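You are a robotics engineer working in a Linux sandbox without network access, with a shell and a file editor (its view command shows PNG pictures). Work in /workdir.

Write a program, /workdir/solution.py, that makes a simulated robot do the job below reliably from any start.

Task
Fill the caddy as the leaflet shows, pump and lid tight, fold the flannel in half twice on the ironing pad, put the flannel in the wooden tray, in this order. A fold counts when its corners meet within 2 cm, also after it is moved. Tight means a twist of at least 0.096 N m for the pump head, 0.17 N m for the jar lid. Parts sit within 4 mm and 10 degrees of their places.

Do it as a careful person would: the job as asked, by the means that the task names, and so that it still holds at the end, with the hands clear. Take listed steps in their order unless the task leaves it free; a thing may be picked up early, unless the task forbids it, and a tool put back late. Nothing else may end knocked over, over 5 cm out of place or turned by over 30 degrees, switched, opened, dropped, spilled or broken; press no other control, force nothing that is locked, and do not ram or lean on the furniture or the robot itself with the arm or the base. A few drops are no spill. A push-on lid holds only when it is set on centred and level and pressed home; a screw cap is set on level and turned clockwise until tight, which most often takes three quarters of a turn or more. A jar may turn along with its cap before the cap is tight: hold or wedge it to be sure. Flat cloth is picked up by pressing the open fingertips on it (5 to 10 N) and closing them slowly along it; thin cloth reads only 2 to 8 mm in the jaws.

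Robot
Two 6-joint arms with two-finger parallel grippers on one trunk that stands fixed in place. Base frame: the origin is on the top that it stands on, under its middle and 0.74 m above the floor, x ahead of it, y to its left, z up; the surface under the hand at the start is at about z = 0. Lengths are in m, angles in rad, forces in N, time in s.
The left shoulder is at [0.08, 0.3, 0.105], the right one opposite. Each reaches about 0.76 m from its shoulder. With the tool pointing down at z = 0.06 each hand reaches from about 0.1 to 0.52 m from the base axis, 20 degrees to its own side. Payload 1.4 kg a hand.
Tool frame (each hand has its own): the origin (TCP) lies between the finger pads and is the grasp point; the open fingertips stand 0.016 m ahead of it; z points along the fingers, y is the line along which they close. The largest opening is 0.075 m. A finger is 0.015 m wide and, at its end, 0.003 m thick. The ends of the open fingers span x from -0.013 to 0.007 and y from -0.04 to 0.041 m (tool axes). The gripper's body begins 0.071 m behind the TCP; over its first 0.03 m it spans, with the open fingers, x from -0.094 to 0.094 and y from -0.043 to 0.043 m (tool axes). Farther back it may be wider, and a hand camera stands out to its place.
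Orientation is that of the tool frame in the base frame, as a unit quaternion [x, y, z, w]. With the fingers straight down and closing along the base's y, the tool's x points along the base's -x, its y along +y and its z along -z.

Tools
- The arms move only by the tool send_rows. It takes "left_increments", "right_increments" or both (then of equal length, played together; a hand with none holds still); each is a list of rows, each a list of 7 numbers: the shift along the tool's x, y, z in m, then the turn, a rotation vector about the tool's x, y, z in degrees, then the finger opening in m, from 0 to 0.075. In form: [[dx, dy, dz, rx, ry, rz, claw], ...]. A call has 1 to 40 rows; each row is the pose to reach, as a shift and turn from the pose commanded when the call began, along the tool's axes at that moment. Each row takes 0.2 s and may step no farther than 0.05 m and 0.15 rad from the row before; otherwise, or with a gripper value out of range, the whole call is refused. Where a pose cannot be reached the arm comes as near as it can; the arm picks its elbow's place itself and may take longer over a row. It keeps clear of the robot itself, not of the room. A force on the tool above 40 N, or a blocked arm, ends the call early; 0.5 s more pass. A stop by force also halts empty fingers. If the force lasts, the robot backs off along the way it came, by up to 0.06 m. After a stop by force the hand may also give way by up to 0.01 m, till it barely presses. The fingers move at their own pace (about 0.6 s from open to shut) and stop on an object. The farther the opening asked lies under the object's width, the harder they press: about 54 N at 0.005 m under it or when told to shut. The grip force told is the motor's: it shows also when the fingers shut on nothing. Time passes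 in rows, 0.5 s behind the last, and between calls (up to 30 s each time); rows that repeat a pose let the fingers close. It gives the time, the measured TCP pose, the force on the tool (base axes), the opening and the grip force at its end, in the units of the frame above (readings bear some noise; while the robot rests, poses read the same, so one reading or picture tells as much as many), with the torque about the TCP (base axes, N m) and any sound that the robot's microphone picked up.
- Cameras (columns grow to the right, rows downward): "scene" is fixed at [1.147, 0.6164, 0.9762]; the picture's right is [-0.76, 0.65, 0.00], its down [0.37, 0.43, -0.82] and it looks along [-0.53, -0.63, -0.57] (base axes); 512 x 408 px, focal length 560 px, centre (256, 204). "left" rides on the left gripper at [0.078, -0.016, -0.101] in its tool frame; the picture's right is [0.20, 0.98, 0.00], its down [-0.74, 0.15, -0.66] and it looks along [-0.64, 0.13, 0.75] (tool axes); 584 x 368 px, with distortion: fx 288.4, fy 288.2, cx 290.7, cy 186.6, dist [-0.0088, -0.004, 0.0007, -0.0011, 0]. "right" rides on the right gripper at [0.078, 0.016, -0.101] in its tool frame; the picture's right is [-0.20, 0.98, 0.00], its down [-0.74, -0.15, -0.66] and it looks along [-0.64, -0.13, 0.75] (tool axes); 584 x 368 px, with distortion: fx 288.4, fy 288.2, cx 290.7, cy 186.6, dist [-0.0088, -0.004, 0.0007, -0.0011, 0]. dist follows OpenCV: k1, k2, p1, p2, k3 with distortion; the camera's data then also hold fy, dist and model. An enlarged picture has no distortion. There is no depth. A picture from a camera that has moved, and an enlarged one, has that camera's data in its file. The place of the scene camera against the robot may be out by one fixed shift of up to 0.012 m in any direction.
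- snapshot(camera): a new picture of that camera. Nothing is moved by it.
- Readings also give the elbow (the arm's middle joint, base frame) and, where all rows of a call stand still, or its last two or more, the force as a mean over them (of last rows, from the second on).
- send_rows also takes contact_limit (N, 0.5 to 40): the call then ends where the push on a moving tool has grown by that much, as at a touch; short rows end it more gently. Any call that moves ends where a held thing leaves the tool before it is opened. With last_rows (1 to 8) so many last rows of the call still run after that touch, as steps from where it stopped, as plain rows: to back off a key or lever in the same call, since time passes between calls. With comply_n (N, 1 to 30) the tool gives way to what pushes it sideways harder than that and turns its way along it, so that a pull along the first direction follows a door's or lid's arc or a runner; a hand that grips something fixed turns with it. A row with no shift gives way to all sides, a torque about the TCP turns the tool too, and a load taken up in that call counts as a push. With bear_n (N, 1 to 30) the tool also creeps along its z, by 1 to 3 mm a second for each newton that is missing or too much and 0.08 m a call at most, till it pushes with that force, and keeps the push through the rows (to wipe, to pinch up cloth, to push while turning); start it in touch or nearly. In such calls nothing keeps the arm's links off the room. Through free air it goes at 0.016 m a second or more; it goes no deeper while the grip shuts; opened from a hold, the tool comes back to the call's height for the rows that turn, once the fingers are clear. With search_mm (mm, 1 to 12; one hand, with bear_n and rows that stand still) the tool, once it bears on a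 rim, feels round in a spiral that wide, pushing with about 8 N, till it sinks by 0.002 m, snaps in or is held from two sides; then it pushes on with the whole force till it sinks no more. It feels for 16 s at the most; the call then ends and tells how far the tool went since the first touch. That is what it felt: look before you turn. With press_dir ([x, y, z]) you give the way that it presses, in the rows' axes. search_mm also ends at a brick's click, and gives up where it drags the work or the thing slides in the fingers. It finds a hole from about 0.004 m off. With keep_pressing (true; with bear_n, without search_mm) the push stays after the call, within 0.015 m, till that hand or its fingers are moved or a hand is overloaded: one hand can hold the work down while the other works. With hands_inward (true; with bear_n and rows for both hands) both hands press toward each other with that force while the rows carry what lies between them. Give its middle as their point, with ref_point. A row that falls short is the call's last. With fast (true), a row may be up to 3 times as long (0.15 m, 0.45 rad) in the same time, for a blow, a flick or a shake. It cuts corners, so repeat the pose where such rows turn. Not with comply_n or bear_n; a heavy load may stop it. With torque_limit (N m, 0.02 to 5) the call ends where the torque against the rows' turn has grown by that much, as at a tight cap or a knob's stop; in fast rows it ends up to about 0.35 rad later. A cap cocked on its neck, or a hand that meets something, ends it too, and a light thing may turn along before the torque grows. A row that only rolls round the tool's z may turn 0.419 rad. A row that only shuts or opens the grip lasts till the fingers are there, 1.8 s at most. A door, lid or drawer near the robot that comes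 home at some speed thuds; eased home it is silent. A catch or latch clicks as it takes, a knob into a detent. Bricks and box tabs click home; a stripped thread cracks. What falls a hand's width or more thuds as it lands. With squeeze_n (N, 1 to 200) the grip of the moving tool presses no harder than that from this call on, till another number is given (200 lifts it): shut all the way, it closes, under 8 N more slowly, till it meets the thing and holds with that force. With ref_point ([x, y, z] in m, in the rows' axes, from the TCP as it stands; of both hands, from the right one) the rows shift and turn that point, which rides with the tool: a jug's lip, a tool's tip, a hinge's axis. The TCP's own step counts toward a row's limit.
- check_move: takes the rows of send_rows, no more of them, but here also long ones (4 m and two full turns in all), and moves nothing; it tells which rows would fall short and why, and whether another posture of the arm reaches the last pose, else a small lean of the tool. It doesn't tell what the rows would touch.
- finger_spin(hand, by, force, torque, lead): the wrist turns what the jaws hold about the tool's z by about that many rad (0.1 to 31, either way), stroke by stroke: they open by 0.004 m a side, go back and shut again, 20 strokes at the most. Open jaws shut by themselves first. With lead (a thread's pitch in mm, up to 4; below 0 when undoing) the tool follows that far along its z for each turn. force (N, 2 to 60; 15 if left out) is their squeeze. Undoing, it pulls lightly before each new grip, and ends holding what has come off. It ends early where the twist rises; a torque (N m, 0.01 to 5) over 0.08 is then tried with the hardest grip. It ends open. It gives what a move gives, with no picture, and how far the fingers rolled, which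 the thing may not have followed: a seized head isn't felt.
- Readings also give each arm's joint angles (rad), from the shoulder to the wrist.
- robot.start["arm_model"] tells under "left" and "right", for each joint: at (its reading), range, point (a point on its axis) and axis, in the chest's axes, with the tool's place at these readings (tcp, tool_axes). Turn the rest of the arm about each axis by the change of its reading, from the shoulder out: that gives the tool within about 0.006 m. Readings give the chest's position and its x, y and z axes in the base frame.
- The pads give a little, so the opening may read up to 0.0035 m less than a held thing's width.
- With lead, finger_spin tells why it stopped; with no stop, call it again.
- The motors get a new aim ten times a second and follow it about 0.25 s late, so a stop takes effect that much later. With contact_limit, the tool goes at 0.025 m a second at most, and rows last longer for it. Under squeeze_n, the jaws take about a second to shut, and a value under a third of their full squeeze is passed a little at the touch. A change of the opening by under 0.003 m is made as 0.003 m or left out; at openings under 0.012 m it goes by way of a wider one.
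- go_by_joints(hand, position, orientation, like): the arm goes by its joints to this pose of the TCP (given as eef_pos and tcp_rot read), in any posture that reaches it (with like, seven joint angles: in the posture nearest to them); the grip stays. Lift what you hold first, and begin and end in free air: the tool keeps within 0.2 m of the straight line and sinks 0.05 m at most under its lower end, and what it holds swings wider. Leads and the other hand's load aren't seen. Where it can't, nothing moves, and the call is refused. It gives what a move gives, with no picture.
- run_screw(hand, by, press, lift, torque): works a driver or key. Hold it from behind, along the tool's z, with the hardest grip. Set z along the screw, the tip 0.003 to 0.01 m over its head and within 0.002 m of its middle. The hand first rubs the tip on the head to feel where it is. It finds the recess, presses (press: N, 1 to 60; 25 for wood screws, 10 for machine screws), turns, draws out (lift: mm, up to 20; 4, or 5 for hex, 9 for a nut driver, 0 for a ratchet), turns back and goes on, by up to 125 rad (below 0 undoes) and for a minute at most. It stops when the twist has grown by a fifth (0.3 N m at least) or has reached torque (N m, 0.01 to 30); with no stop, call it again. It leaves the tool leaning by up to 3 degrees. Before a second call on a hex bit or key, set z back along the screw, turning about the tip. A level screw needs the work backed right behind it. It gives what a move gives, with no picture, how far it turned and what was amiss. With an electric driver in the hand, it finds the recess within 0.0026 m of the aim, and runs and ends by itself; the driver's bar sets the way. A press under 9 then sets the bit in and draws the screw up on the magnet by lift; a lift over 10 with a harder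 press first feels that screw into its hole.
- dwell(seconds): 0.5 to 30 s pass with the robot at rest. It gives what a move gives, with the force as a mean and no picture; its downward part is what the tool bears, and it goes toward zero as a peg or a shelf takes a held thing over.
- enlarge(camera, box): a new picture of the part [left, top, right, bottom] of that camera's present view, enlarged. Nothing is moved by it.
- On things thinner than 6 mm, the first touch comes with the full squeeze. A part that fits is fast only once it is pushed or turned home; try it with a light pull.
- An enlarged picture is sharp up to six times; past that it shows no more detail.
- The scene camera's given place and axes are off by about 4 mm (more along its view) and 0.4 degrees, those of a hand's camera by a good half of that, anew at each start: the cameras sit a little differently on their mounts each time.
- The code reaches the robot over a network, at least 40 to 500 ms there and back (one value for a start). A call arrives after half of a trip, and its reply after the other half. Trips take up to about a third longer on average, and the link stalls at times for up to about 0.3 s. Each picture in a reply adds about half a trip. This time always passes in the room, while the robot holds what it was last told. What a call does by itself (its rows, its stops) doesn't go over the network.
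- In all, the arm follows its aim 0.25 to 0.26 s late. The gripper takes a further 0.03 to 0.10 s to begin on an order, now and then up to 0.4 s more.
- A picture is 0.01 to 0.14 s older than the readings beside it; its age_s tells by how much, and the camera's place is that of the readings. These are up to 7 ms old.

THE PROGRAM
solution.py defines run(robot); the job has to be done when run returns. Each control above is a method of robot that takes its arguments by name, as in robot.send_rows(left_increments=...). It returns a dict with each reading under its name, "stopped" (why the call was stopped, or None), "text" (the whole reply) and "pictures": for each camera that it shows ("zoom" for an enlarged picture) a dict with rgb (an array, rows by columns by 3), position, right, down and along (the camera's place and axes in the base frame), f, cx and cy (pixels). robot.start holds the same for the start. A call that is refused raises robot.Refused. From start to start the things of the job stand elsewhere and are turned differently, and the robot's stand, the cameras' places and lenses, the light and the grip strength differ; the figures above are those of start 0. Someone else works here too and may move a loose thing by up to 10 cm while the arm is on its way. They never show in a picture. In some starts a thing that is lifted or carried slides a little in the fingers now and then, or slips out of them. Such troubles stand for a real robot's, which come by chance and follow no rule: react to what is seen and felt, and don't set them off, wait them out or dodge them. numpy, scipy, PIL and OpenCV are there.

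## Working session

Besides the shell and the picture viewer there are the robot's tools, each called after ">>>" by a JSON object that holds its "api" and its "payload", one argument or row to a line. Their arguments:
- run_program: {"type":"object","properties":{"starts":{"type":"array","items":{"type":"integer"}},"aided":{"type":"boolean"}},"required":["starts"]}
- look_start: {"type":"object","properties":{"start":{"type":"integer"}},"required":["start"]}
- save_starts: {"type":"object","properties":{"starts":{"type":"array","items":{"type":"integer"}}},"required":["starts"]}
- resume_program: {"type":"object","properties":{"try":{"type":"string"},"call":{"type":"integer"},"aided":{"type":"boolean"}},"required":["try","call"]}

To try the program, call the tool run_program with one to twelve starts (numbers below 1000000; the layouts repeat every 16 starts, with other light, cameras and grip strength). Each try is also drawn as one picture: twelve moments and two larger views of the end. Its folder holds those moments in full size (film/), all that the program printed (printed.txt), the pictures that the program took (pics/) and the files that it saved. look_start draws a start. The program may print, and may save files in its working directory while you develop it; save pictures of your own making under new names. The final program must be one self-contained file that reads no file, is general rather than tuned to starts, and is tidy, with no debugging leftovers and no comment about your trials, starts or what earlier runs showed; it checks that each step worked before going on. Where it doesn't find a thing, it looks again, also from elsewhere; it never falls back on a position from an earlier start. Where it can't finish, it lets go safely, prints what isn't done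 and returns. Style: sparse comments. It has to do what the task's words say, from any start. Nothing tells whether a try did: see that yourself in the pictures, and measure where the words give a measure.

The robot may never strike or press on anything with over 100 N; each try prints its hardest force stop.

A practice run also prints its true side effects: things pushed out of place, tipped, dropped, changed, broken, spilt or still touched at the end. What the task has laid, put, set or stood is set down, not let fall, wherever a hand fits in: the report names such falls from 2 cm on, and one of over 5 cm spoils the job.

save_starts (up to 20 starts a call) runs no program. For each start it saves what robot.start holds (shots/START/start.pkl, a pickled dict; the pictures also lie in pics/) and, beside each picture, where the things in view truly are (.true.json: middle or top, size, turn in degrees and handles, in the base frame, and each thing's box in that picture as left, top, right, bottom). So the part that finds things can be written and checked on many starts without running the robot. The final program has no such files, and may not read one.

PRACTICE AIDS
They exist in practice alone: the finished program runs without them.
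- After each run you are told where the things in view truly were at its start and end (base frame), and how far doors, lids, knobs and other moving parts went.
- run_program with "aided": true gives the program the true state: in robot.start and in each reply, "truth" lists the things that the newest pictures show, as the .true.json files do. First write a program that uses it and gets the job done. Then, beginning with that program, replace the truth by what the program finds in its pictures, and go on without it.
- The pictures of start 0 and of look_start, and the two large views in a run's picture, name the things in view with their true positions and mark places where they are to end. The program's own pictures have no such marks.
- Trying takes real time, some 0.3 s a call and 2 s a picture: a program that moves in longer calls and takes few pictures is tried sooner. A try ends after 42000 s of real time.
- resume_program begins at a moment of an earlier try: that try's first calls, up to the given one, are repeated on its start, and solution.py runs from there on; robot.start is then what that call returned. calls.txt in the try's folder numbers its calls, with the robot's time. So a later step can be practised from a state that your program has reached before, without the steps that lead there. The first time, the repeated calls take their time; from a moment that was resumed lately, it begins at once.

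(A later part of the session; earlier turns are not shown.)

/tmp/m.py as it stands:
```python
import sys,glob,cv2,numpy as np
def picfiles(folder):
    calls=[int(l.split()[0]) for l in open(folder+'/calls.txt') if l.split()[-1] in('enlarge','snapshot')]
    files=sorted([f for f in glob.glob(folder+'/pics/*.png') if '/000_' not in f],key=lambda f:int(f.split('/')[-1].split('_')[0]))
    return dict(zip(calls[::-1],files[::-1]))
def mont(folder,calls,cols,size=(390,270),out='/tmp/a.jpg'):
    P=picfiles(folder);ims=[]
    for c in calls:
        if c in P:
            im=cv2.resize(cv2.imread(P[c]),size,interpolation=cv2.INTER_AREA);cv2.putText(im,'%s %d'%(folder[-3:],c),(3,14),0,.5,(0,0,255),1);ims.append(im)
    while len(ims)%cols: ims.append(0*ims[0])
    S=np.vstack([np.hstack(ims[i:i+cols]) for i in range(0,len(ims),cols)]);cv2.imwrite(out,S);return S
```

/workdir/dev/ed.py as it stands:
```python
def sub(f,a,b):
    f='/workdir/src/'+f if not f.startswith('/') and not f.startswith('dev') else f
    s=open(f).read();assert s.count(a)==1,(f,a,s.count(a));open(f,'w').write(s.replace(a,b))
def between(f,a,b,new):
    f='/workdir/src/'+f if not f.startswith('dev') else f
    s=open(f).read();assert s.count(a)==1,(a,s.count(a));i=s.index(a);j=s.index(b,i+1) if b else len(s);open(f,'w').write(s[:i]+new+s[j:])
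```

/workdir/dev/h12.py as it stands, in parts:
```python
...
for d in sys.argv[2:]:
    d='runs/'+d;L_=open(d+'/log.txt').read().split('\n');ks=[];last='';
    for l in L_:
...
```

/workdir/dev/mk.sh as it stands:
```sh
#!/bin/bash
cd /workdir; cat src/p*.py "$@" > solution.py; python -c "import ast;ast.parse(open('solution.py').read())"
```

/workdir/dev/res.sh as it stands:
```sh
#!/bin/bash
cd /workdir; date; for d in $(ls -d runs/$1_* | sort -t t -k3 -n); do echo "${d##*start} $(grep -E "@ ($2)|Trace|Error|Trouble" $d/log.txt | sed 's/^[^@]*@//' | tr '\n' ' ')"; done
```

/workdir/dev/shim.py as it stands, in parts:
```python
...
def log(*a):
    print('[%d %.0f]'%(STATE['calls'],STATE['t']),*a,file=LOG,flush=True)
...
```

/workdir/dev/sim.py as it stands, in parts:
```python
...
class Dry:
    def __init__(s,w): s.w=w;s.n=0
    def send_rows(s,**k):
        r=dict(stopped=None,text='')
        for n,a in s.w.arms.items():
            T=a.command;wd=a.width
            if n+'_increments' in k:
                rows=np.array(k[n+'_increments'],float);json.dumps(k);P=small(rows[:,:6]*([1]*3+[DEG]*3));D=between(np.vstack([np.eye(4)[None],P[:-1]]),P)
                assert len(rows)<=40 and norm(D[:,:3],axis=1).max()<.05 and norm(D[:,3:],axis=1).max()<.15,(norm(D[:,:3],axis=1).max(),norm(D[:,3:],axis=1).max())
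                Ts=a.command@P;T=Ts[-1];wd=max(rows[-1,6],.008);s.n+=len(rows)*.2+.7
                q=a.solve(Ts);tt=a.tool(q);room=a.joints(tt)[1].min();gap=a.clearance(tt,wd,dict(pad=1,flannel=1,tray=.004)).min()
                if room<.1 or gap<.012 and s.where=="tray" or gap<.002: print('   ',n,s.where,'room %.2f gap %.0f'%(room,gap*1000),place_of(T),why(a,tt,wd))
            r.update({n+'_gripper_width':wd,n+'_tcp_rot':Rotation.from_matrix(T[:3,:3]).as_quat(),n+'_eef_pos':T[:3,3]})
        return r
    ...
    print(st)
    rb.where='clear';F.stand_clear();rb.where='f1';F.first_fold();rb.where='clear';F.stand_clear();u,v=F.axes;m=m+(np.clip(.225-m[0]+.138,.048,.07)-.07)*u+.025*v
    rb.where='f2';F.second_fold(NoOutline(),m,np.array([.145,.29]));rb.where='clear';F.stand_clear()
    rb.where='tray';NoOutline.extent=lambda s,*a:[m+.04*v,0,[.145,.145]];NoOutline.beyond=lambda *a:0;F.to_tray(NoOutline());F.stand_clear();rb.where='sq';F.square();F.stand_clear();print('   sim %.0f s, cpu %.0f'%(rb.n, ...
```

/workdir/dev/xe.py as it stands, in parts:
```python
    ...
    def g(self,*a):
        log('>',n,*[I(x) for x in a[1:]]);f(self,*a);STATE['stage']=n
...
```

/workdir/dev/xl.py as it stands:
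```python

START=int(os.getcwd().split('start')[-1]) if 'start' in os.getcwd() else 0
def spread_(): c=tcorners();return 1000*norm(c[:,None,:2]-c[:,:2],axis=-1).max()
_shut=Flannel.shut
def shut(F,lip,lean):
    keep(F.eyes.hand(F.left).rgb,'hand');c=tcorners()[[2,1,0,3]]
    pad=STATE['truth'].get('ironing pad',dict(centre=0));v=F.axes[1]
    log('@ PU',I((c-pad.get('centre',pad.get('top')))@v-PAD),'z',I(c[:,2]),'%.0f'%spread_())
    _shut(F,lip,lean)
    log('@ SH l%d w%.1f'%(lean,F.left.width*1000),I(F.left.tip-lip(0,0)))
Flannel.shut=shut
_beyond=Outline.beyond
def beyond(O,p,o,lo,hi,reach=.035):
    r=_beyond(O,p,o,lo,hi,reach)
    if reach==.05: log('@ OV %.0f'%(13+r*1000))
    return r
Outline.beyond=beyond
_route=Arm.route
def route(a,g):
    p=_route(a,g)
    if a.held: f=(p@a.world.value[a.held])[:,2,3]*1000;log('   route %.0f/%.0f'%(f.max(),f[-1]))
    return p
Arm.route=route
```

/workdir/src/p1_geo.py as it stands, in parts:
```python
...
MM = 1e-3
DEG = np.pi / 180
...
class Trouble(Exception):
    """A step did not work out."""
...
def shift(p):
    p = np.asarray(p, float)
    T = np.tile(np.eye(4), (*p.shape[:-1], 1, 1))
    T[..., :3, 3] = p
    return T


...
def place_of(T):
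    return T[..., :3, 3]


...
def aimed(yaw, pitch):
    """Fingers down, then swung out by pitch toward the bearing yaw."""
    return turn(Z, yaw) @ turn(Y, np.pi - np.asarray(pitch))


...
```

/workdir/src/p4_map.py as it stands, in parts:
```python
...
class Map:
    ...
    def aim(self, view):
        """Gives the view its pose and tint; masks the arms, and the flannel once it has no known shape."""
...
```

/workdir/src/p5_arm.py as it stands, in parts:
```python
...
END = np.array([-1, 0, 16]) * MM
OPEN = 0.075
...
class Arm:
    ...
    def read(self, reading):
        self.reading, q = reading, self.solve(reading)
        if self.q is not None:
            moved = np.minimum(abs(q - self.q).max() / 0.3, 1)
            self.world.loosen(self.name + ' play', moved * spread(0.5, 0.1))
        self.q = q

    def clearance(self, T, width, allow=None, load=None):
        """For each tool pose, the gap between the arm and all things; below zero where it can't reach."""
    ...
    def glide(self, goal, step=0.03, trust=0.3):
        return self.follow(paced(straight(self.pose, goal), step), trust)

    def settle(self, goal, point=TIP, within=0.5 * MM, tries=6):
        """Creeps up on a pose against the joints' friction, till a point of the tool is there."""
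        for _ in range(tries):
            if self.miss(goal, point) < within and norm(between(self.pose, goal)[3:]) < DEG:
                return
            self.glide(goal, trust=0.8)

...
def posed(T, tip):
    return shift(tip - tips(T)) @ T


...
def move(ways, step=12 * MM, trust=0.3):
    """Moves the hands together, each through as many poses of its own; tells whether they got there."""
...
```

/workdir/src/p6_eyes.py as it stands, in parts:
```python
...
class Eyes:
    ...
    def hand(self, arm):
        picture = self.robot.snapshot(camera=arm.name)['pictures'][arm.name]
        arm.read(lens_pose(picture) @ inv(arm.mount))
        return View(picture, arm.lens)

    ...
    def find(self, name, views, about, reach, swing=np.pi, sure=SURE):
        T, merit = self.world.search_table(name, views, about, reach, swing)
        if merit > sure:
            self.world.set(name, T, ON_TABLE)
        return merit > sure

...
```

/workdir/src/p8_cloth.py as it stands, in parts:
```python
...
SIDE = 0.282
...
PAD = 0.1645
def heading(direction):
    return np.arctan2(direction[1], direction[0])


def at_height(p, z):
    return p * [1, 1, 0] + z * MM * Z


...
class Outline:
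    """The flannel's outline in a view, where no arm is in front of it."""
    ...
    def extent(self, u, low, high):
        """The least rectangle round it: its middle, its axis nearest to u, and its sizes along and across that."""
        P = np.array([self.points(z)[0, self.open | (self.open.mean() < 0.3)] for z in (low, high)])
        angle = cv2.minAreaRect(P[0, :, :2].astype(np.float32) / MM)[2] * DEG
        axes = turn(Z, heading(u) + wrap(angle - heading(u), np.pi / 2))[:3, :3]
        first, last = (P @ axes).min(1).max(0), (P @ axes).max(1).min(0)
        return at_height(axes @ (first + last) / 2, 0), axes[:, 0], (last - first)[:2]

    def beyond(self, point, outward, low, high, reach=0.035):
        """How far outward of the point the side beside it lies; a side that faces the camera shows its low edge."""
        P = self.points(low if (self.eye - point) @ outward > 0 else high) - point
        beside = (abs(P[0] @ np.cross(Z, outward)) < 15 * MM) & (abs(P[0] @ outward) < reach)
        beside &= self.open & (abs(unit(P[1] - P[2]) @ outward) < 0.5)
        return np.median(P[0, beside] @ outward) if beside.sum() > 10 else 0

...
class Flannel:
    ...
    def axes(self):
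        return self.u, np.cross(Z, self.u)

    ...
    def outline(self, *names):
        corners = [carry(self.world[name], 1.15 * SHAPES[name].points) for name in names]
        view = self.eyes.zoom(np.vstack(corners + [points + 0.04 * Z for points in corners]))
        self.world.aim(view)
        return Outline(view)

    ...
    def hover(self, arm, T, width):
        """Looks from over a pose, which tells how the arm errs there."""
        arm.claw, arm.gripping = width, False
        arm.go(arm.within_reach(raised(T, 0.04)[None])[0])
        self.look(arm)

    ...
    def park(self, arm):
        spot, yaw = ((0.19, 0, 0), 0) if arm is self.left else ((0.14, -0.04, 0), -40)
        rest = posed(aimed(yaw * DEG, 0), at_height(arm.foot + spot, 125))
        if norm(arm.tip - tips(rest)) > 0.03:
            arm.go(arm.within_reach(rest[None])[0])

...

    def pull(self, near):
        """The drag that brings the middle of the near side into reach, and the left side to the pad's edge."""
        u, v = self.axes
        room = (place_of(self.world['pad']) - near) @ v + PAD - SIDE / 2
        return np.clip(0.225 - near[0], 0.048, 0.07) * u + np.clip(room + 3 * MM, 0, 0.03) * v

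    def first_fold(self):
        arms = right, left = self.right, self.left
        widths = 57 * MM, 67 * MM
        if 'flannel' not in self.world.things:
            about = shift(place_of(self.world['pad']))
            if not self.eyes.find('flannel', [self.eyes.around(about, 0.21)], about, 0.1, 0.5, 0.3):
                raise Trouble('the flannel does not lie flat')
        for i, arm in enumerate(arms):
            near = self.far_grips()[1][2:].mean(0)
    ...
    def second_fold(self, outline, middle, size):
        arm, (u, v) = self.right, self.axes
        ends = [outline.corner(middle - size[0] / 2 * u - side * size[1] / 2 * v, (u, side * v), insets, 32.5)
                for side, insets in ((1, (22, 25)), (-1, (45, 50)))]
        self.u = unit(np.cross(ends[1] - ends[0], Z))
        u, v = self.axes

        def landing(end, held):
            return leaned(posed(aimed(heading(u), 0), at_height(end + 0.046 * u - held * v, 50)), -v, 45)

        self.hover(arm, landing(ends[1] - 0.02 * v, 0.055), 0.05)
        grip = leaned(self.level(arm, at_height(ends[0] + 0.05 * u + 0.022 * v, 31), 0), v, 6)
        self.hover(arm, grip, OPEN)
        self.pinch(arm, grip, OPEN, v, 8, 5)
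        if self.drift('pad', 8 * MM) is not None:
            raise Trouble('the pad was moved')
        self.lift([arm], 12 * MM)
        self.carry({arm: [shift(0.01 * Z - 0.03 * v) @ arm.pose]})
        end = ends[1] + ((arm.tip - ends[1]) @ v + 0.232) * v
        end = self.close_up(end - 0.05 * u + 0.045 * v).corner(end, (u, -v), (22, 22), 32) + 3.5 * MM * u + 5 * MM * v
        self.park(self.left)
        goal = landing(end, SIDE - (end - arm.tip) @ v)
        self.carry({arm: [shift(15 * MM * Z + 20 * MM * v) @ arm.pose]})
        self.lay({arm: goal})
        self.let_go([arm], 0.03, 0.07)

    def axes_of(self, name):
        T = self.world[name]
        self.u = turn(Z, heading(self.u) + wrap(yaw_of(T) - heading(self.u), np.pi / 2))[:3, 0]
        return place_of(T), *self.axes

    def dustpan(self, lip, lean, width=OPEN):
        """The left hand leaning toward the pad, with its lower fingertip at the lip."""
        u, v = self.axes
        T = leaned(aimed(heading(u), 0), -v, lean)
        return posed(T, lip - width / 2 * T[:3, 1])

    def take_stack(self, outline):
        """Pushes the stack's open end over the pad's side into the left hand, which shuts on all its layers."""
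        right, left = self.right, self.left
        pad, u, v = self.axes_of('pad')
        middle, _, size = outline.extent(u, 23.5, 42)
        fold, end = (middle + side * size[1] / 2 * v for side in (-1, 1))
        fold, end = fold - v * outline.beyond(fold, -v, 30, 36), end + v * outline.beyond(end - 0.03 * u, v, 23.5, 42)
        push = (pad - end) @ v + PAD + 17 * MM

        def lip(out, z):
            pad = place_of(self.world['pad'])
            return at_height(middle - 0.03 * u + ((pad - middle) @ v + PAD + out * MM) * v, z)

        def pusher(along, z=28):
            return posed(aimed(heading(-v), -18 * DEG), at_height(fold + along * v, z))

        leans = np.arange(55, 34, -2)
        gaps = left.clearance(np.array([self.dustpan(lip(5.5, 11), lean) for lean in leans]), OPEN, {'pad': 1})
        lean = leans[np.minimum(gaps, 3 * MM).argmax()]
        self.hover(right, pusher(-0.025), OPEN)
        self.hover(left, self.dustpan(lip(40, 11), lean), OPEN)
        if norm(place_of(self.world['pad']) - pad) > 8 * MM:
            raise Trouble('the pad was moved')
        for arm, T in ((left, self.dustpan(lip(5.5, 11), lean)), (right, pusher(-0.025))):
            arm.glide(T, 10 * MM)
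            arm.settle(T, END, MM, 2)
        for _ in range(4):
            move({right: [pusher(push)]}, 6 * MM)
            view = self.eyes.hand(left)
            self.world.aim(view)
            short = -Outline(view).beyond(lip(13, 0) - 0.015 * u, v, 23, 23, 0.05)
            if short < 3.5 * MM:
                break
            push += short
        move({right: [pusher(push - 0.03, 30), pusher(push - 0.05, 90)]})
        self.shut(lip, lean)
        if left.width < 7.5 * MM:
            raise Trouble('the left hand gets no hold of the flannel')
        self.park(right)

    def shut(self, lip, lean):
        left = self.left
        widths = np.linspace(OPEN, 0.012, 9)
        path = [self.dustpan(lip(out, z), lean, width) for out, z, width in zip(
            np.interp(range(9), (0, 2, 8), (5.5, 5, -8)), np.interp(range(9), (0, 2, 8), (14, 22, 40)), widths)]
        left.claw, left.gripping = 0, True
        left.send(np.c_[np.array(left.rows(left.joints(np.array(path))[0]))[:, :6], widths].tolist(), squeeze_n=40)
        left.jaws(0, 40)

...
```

```bash
cd /workdir; dev/res.sh 050 'F1|SEC|OV|PU|TO_|SQU|!!' | sed 's/z \[[^]]*\]//' | cut -c1-330
```

```text
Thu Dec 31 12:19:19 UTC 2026
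176  F1 [[2,-13],[-8,4]]  SEC [[-2,-3],[3,-2],[-1,-3],[-1,8]] **11**  OV -20  OV -10  OV -7  OV 5  PU [-20,-21,-26,-35]  16  !! the left hand gets no hold of the flannel  OV -9  OV 7  OV 8  OV 11  PU [12,1,-11,-25] z [23,39,40,43] 37  TO_ [[5,-12],[4,-7],[-6,3],[-2,15]] **28**  SQU [[6,-8],[4,-7],[-7,1],[-4,14]] **25** 
178  F1 [[9,-14],[-9,0]]  SEC [[-3,-2],[4,-5],[-4,1],[4,7]] **12**  OV -1  OV 8  OV 8  OV 8  PU [6,11,4,0]  11  TO_ [[-3,0],[0,-8],[-4,2],[6,6]] **15**  SQU [[-4,0],[1,-6],[-3,1],[6,5]] **12** 
180  F1 [[8,-14],[-8,1]]  SEC [[-6,1],[-2,1],[2,-9],[5,6]] **15**  OV -5  OV 17  PU [13,15,25,12]  14  TO_ [[-5,4],[-4,-2],[3,-9],[7,7]] **17**  SQU [[-6,2],[-4,-3],[3,-5],[6,6]] **14** 
181  F1 [[6,-12],[-5,7]]  SEC [[-2,-3],[1,-1],[0,-3],[2,7]] **11**  OV 13  PU [16,15,17,6]  11  TO_ [[0,-1],[0,-3],[-1,-5],[1,10]] **15**  SQU [[0,-2],[0,-2],[-1,-2],[1,5]] **8** 
182  F1 [[7,-17],[-8,-1]]  SEC [[-5,-1],[1,-2],[0,-4],[4,8]] **13**  OV 10  PU [13,14,17,4]  13  TO_ [[-2,2],[0,-3],[0,-6],[3,7]] **13**  SQU [[-2,0],[0,-3],[0,-2],[2,4]] **7** 
183  F1 [[7,-13],[-11,4]]  SEC [[-3,-6],[5,-5],[-4,1],[2,11]] **18**  OV 13  PU [15,16,11,1]  15  TO_ [[-4,-3],[4,-6],[-3,-1],[2,10]] **17**  SQU [[-4,-3],[4,-4],[-3,1],[3,5]] **10** 
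184  F1 [[-2,-14],[-5,3]]  SEC [[-1,-3],[3,-2],[0,-2],[-3,7]] **12**  OV -15  OV -10  OV 4  OV 6  PU [4,9,9,-10]  21  TO_ [[1,-7],[5,-10],[1,-3],[-7,20]] **32**  SQU [[1,-6],[5,-6],[2,-5],[-8,17]] **25** 
185  F1 [[-5,-15],[-7,-1]]  SEC [[-2,-6],[4,-8],[-6,6],[4,7]] **17**  OV -34  OV 6  OV 6  OV 10  PU [11,18,3,3]  18  TO_ [[1,-14],[1,-10],[-7,13],[4,11]] **29**  SQU [[2,-13],[1,-9],[-7,11],[4,11]] **26** 
202  F1 [[16,-21],[-8,-2]]  SEC [[-6,5],[0,-2],[-4,-2],[10,-1]] **17**  OV 4  OV 14  PU [9,17,18,15]  18  TO_ [[-3,3],[2,-9],[-7,2],[8,4]] **15**  SQU [[-3,5],[2,-4],[-8,-1],[8,0]] **16** 
205  F1 [[9,-20],[-13,-3]]  SEC [[-6,2],[5,-1],[-2,-6],[2,6]] **13**  OV 5  OV 15  PU [17,20,25,12]  13  TO_ [[-5,4],[5,-3],[-1,-8],[0,7]] **14**  SQU [[-6,3],[5,-3],[0,-4],[1,4]] **13** 
209  F1 [[0,-10],[-7,7]]  SEC [[-5,-4],[-1,3],[6,-7],[0,8]] **16**  OV 10  PU [13,6,15,0]  17  TO_ [[-1,-2],[-2,2],[5,-8],[-1,9]] **17**  SQU [[-1,1],[-2,1],[5,-8],[-1,5]] **15** 
211  F1 [[9,-14],[-9,2]]  SEC [[-5,1],[1,-1],[0,-8],[5,7]] **16**  OV 6  OV 15  PU [14,17,24,9]  16  TO_ [[-5,4],[0,-4],[1,-9],[5,9]] **18**  SQU [[-6,3],[-1,-3],[1,-4],[5,4]] **10** 
```

```bash
cd /workdir; for s in 176 184 185 181; do echo $s; grep '# second_fold' runs/050_start$s/log.txt | head -1 | cut -c1-110; sed -n '/> to_tray/,/@ PU/p' runs/050_start$s/log.txt | head -22 | grep 'send_rows\|OV' | sed 's/ M\[[^]]*\]//; s/ w7.*//; s/send_rows//; s/ {} / /' | tr -s ' ' | head -11 | tr '\n' ';' | cut -c1-700; echo; done; python - <<'EOF'
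exec(open('/tmp/m.py').read())
import re
rows=[]
for s in (176,184,185):
    f='runs/050_start%d'%s;t=open(f+'/log.txt').read();t=t[t.find('> to_tray'):]
    ov=[int(x) for x in re.findall(r'\[(\d+) \d+\] @ OV',t)][:4];c=int(re.findall(r'\[(\d+) \d+\] # second_fold',open(f+'/log.txt').read())[0])
    rows.append(mont(f,[c,ov[0],ov[1],ov[3]],4,(360,240)))
cv2.imwrite('/tmp/a.jpg',np.vstack(rows))
EOF
```

```text
176
[81 158] # second_fold [[225,-117,45],[229,-118,38],[224,-117,25],[226,-128,49]]
[82 165] 11 r p[ 289.9 -282.2 81.2] F[-1.9 -0.8 -0.2];[85 170] 14 l p[258.8 -67.4 93.1] F[-3.2 3.1 -1.1];[88 175] 8 l p[ 257.1 -102.8 56.9] F[ 0.1 -0.4 1. ];[89 176] 1 l p[ 257.2 -103.9 56.2] F[-2.7 3.3 -1. ];[90 177] 1 l p[ 257.8 -104. 55.9] F[-2.7 3.6 0.3];[91 180] 7 r p[ 292.5 -284.3 41.4] F[-0.2 0.7 1.6];[92 181] 1 r p[ 291.1 -282.1 38.5] F[-3.6 2.1 -0.7];[93 184] 12 r p[ 291.4 -211.7 38.9] F[ 2. -0.4 1.4];[94 184] @ OV -20;[95 188] 6 r p[ 291.1 -176.6 39.3] F[ 1.4 -1.7 1.1];[96 188] @ OV -10;

184
[80 136] # second_fold [[241,-118,43],[244,-118,37],[240,-118,25],[238,-128,49]]
[81 141] 11 r p[ 299.7 -279.6 83.6] F[-0.3 -1.5 -0.7];[84 145] 14 l p[279.9 -72.9 98. ] F[-3.8 3.3 -0.1];[87 149] 8 l p[ 272.5 -108.5 59.4] F[-1. 0. 0.3];[88 150] 1 l p[ 274.2 -110.1 59.2] F[-0.6 1.6 -0.2];[89 151] 1 l p[ 276. -112.5 60.2] F[0.8 0.3 0.8];[90 153] 6 r p[ 302.1 -278.5 46.4] F[ 0.3 -0.1 0.5];[91 154] 1 r p[ 301.7 -278.3 43.9] F[ 0.8 -0.2 0.8];[92 157] 11 r p[ 302.5 -218. 40.4] F[ 0.3 -0.8 -0.6];[93 157] @ OV -15;[94 159] 6 r p[ 302.5 -188.4 41.8] F[ 2.1 -1.4 -0.6];[95 159] @ OV -10;

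185
[83 129] # second_fold [[204,-197,43],[213,-182,44],[207,-184,25],[214,-197,49]]
[84 134] 11 r p[ 278.5 -339.3 80.3] F[-2.1 1. -0.6];[87 139] 16 l p[ 239.5 -114.7 94. ] F[0.7 0.3 1.4];[90 142] 8 l p[ 242.3 -148.7 57.6] F[-0.7 1.7 0.7];[91 143] 1 l p[ 243.2 -150.1 56.5] F[-0.5 2. 0.9];[92 145] 7 r p[ 280.5 -340.7 40.8] F[1.3 0.3 1.8];[93 146] 1 r p[ 278.1 -339.8 38.3] F[ 0.9 -0.1 0.6];[94 146] 1 r p[ 278. -339.9 38.3] F[-1.1 1.3 0.1];[95 150] 13 r p[ 275.1 -271.9 36.1] F[ 1.4 -1.1 0.3];[96 150] @ OV -34;[97 153] 9 r p[ 273. -223.2 37.5] F[ 2.9 -1.2 -0.4];[98 153] @ OV 6;

181
[81 130] # second_fold [[224,-108,43],[225,-110,36],[222,-108,25],[227,-118,48]]
[82 134] 11 r p[ 287.4 -278.6 82.7] F[-0.9 0.2 0.2];[85 139] 14 l p[250. -58.7 101.1] F[-2.7 2.5 0. ];[88 142] 8 l p[247. -93.8 67.9] F[-3.1 5.2 2.4];[89 143] 1 l p[248.9 -96. 67.8] F[-1.2 2. 1.2];[90 144] 1 l p[249.2 -96.3 67.8] F[-0.9 1.8 2.5];[91 146] 7 r p[ 289.2 -276.4 42.9] F[ 0. -0.4 0.7];[92 147] 1 r p[ 288.1 -274.4 40.1] F[-2.8 1.7 -0.1];[93 150] 12 r p[ 288. -207.3 38.7] F[ 0.6 -0.9 -0.9];[94 150] @ OV 13;[95 153] 8 r p[ 287.9 -256. 99.1] F[ 0.3 0.8 -1.5];
```

View /tmp/a.jpg

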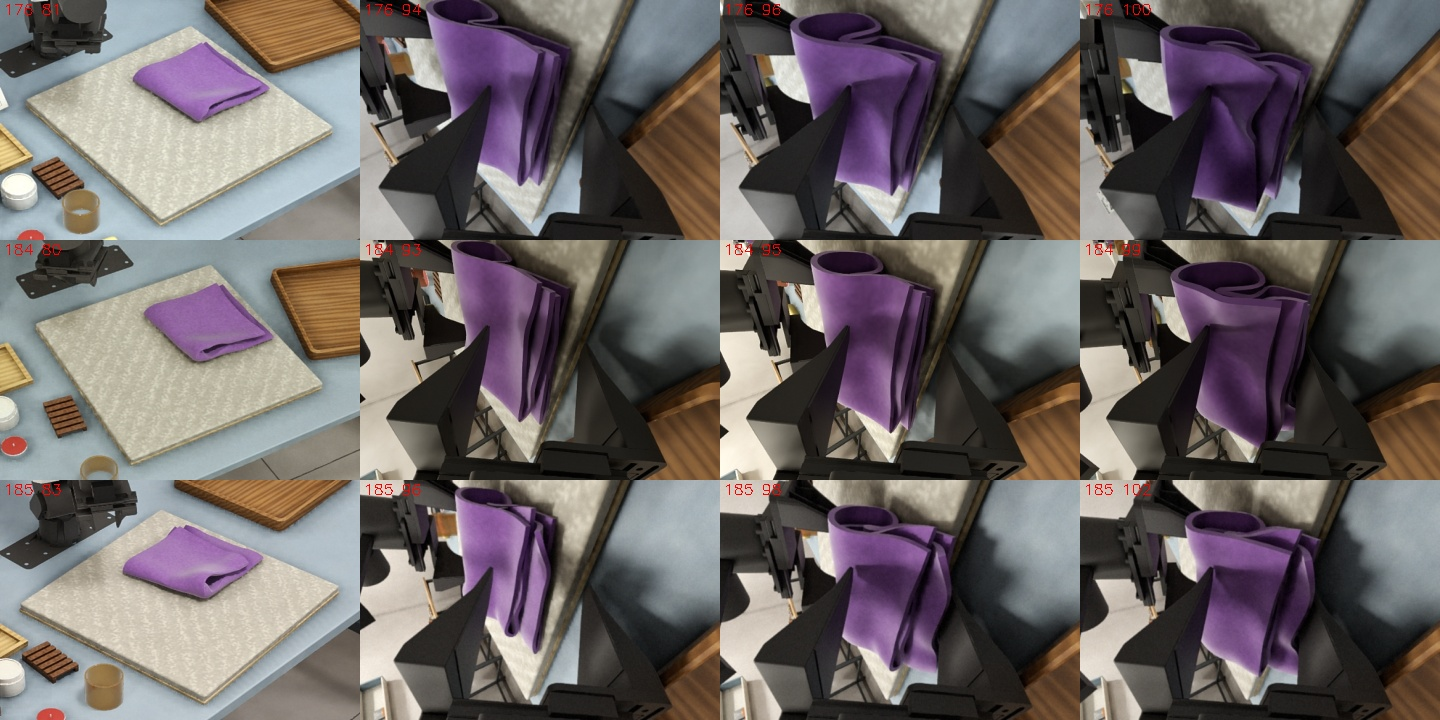

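```bash
cd /workdir; cat > /tmp/n.py <<'EOF'
import glob,re,numpy as np,json,sys,pickle
for r in sys.argv[1:]:
  A=[]
  for f in sorted(glob.glob('runs/%s_*/log.txt'%r)):
    s=open(f).read();g=lambda t:np.array(json.loads(re.findall(r'# %s (\S+)'%t,s)[0]))[:,:2]
    try: a,h,b,c=g('flat'),g('held'),g('first_fold'),g('second_fold')
    except Exception: continue
    v=(a[2]-a[3])/np.linalg.norm(a[2]-a[3]);B=np.array([[v[1],-v[0]],v]);yaw=lambda x:np.degrees(np.arctan2(*(B@(x[2]-x[3]))))
    A.append(np.r_[int(f[14:-8]),B@(h[2]-a[2]),B@(h[3]-a[3]),yaw(h),B@(b[2]-h[2]),B@(c[2]-b[2])])
  A=np.array(A);print(r,'start | heldL u v | heldR u v | yaw | F1-held | SEC-F1')
  if r==sys.argv[-1]: print(A.round().astype(int))
  print(A.mean(0).round(1)[1:],A.std(0).round(1)[1:])
EOF
python /tmp/n.py 047 050
```

```text
047 start | heldL u v | heldR u v | yaw | F1-held | SEC-F1
[ 59.1  -1.3  59.7   1.   -0.1  -0.3   0.4   0.4 -11.8] [11.   1.8 11.2  1.9  0.5  0.5  0.7  2.   2.8]
050 start | heldL u v | heldR u v | yaw | F1-held | SEC-F1
[[176  47  11  53  13  -1   0   0   1 -12]
 [178  54  13  57  16  -1   0   0   0 -14]
 [180  52  11  63  15  -2   1   0  -1 -13]
 [181  58  17  60  20   0   0   0   2 -14]
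 [182  76  16  76  18   0   0   0  -2 -12]
 [183  75  17  75  20   0   0   0   0 -12]
 [184  55  16  54  19   0   0   1  -2 -14]
 [185  55  16  58  16  -1   0   0  -8 -24]
 [202  54  12  56  15   0  -2   0  -6 -17]
 [205  49   9  52  12  -1   0   3  -3 -13]
 [209  77  18  74  21   1   0   0  -7 -19]
 [211  67  17  67  19   0   0   0  -5 -15]]
[ 59.9  14.4  62.1  17.   -0.4  -0.1   0.3  -2.5 -14.9] [10.4  3.   8.4  2.8  0.7  0.6  0.8  3.   3.5]
```

```bash
cd /workdir; cp -r src src_bak_050; cat > /tmp/e.py <<'EOF'
exec(open('/workdir/dev/ed.py').read())
between('p8_cloth.py','    def pull(self, near):','    def first_fold(self):','''    def pull(self, near):
        """The drag that brings the near side into reach, and the left side over the pad's edge, where a finger gets under it."""
        u, v = self.axes
        room = (place_of(self.world['pad']) - near) @ v + PAD - SIDE / 2
        return 0.07 * u + np.clip(room + 0.029, 0, 0.056) * v

''')
sub('p8_cloth.py',"shift(0.01 * Z - 0.03 * v)","shift(0.01 * Z - 0.02 * v)")
between('p8_cloth.py','    def take_stack(self, outline):','    def shut(self, lip, lean):','''    def take_stack(self, outline):
        """The left hand slides under the stack's open end where that juts out over the pad, and shuts on all its layers."""
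        left = self.left
        pad, u, v = self.axes_of('pad')
        middle, _, size = outline.extent(u, 23.5, 42)
        fold = middle - size[1] / 2 * v
        fold = fold - v * outline.beyond(fold, -v, 30, 36)

        def lip(out, z):
            pad = place_of(self.world['pad'])
            return at_height(middle - 0.03 * u + ((pad - middle) @ v + PAD + out * MM) * v, z)

        def freest(poses):
            return np.minimum(left.clearance(np.array(poses), OPEN, {'pad': 1}), 3 * MM).argmax()

        leans, outs = np.arange(55, 34, -2), np.arange(26, 9, -2)
        lean = leans[freest([self.dustpan(lip(12, 13), lean) for lean in leans])]
        self.hover(left, self.dustpan(lip(35, 14), lean), OPEN)
        if norm(place_of(self.world['pad']) - pad) > 8 * MM:
            raise Trouble('the pad was moved')
        out = outs[freest([self.dustpan(lip(out, 14), lean) for out in outs])]
        left.glide(self.dustpan(lip(out, 14), lean), 10 * MM)
        left.settle(self.dustpan(lip(out, 12), lean), END, 2 * MM, 1)
        left.glide(self.dustpan(lip(5.5, 11), lean), 8 * MM)
        left.settle(self.dustpan(lip(5.5, 11), lean), END, MM, 2)
        self.push_out(fold, lip(13, 0) - 0.015 * u)
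        self.shut(lip, lean)
        if left.width < 7.5 * MM:
            raise Trouble('the left hand gets no hold of the flannel')
        self.park(self.right)

    def push_out(self, fold, mark):
        """Pushes the stack by its fold, if need be, till the left hand's camera sees its open end at the mark."""
        arm, v, push = self.right, self.axes[1], 0

        def pusher(along, z=28):
            return posed(aimed(heading(-v), -18 * DEG), at_height(fold + along * v, z))

        for _ in range(4):
            view = self.eyes.hand(self.left)
            self.world.aim(view)
            short = -Outline(view).beyond(mark, v, 23, 23, 0.07)
            if short < 5.5 * MM:
                break
            if not push:
                self.hover(arm, pusher(-0.025), OPEN)
                arm.glide(pusher(-0.025), 10 * MM)
                arm.settle(pusher(-0.025), END, MM, 2)
            push += short + 4 * MM * (not push)
            move({arm: [pusher(push)]}, 6 * MM)
        if push:
            move({arm: [pusher(push - 0.03, 30), pusher(push - 0.05, 90)]})

''')
EOF
python /tmp/e.py; sed -n '/def pull/,/def first_fold/p' src/p8_cloth.py | tail -4; grep -c 'def shut\|def first_fold' src/p8_cloth.py; sed -i 's/if reach==.05:/if reach==.07:/' dev/xl.py
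sed -i 's/m=m+(np.clip(.225-m\[0\]+.138,.048,.07)-.07)\*u+.025\*v/m=m+.038*v/; s/\[m+.04\*v,0/[m+.068*v,0/; s/NoOutline.beyond=lambda \*a:0/NoOutline.beyond=lambda *a:-.006*(a[-1]==.07)/' dev/sim.py
dev/mk.sh; (timeout 280 python dev/sim.py 0,1,2,3,4,5,6,7 > /tmp/s1.txt 2>&1 &  timeout 280 python dev/sim.py 8,9,10,11,12,13,14,15 > /tmp/s2.txt 2>&1; wait); cat /tmp/s1.txt /tmp/s2.txt | grep -v 'sim \| sq ' | grep -v 'room 0.[1-9].* gap [3-9] \|room [01].[0-9].* gap [1-9][0-9] .*tray\|0.0[23][0-9]* *\]' | sed "s/('.*//" | cut -c1-70 | tr '\n' ';' | tr -s ' ' | cut -c1-2600
```

```text
        room = (place_of(self.world['pad']) - near) @ v + PAD - SIDE / 2
        return 0.07 * u + np.clip(room + 0.029, 0, 0.056) * v

    def first_fold(self):
2
0; left tray room 1.07 gap 7 [ 0.2846 -0.1045 0.0451] ;1;2; left tray room 1.06 gap 7 [ 0.283 -0.1178 0.0454] ;3; left tray room 1.00 gap 7 [ 0.2591 -0.0939 0.0518] ; left tray room 1.01 gap 7 [ 0.259 -0.1085 0.0491] ;4;5;6; left tray room 1.00 gap 7 [ 0.2724 -0.0972 0.0512] ; left tray room 1.02 gap 7 [ 0.2724 -0.1078 0.0485] ;7;8;9;10; left tray room 1.01 gap 7 [ 0.2886 -0.1335 0.0495] ;11;12; left tray room 0.04 gap 5 [0.1532 0.1104 0.1029] ;13;14;15; left tray room 0.07 gap 5 [0.1482 0.0944 0.1029] ;
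```

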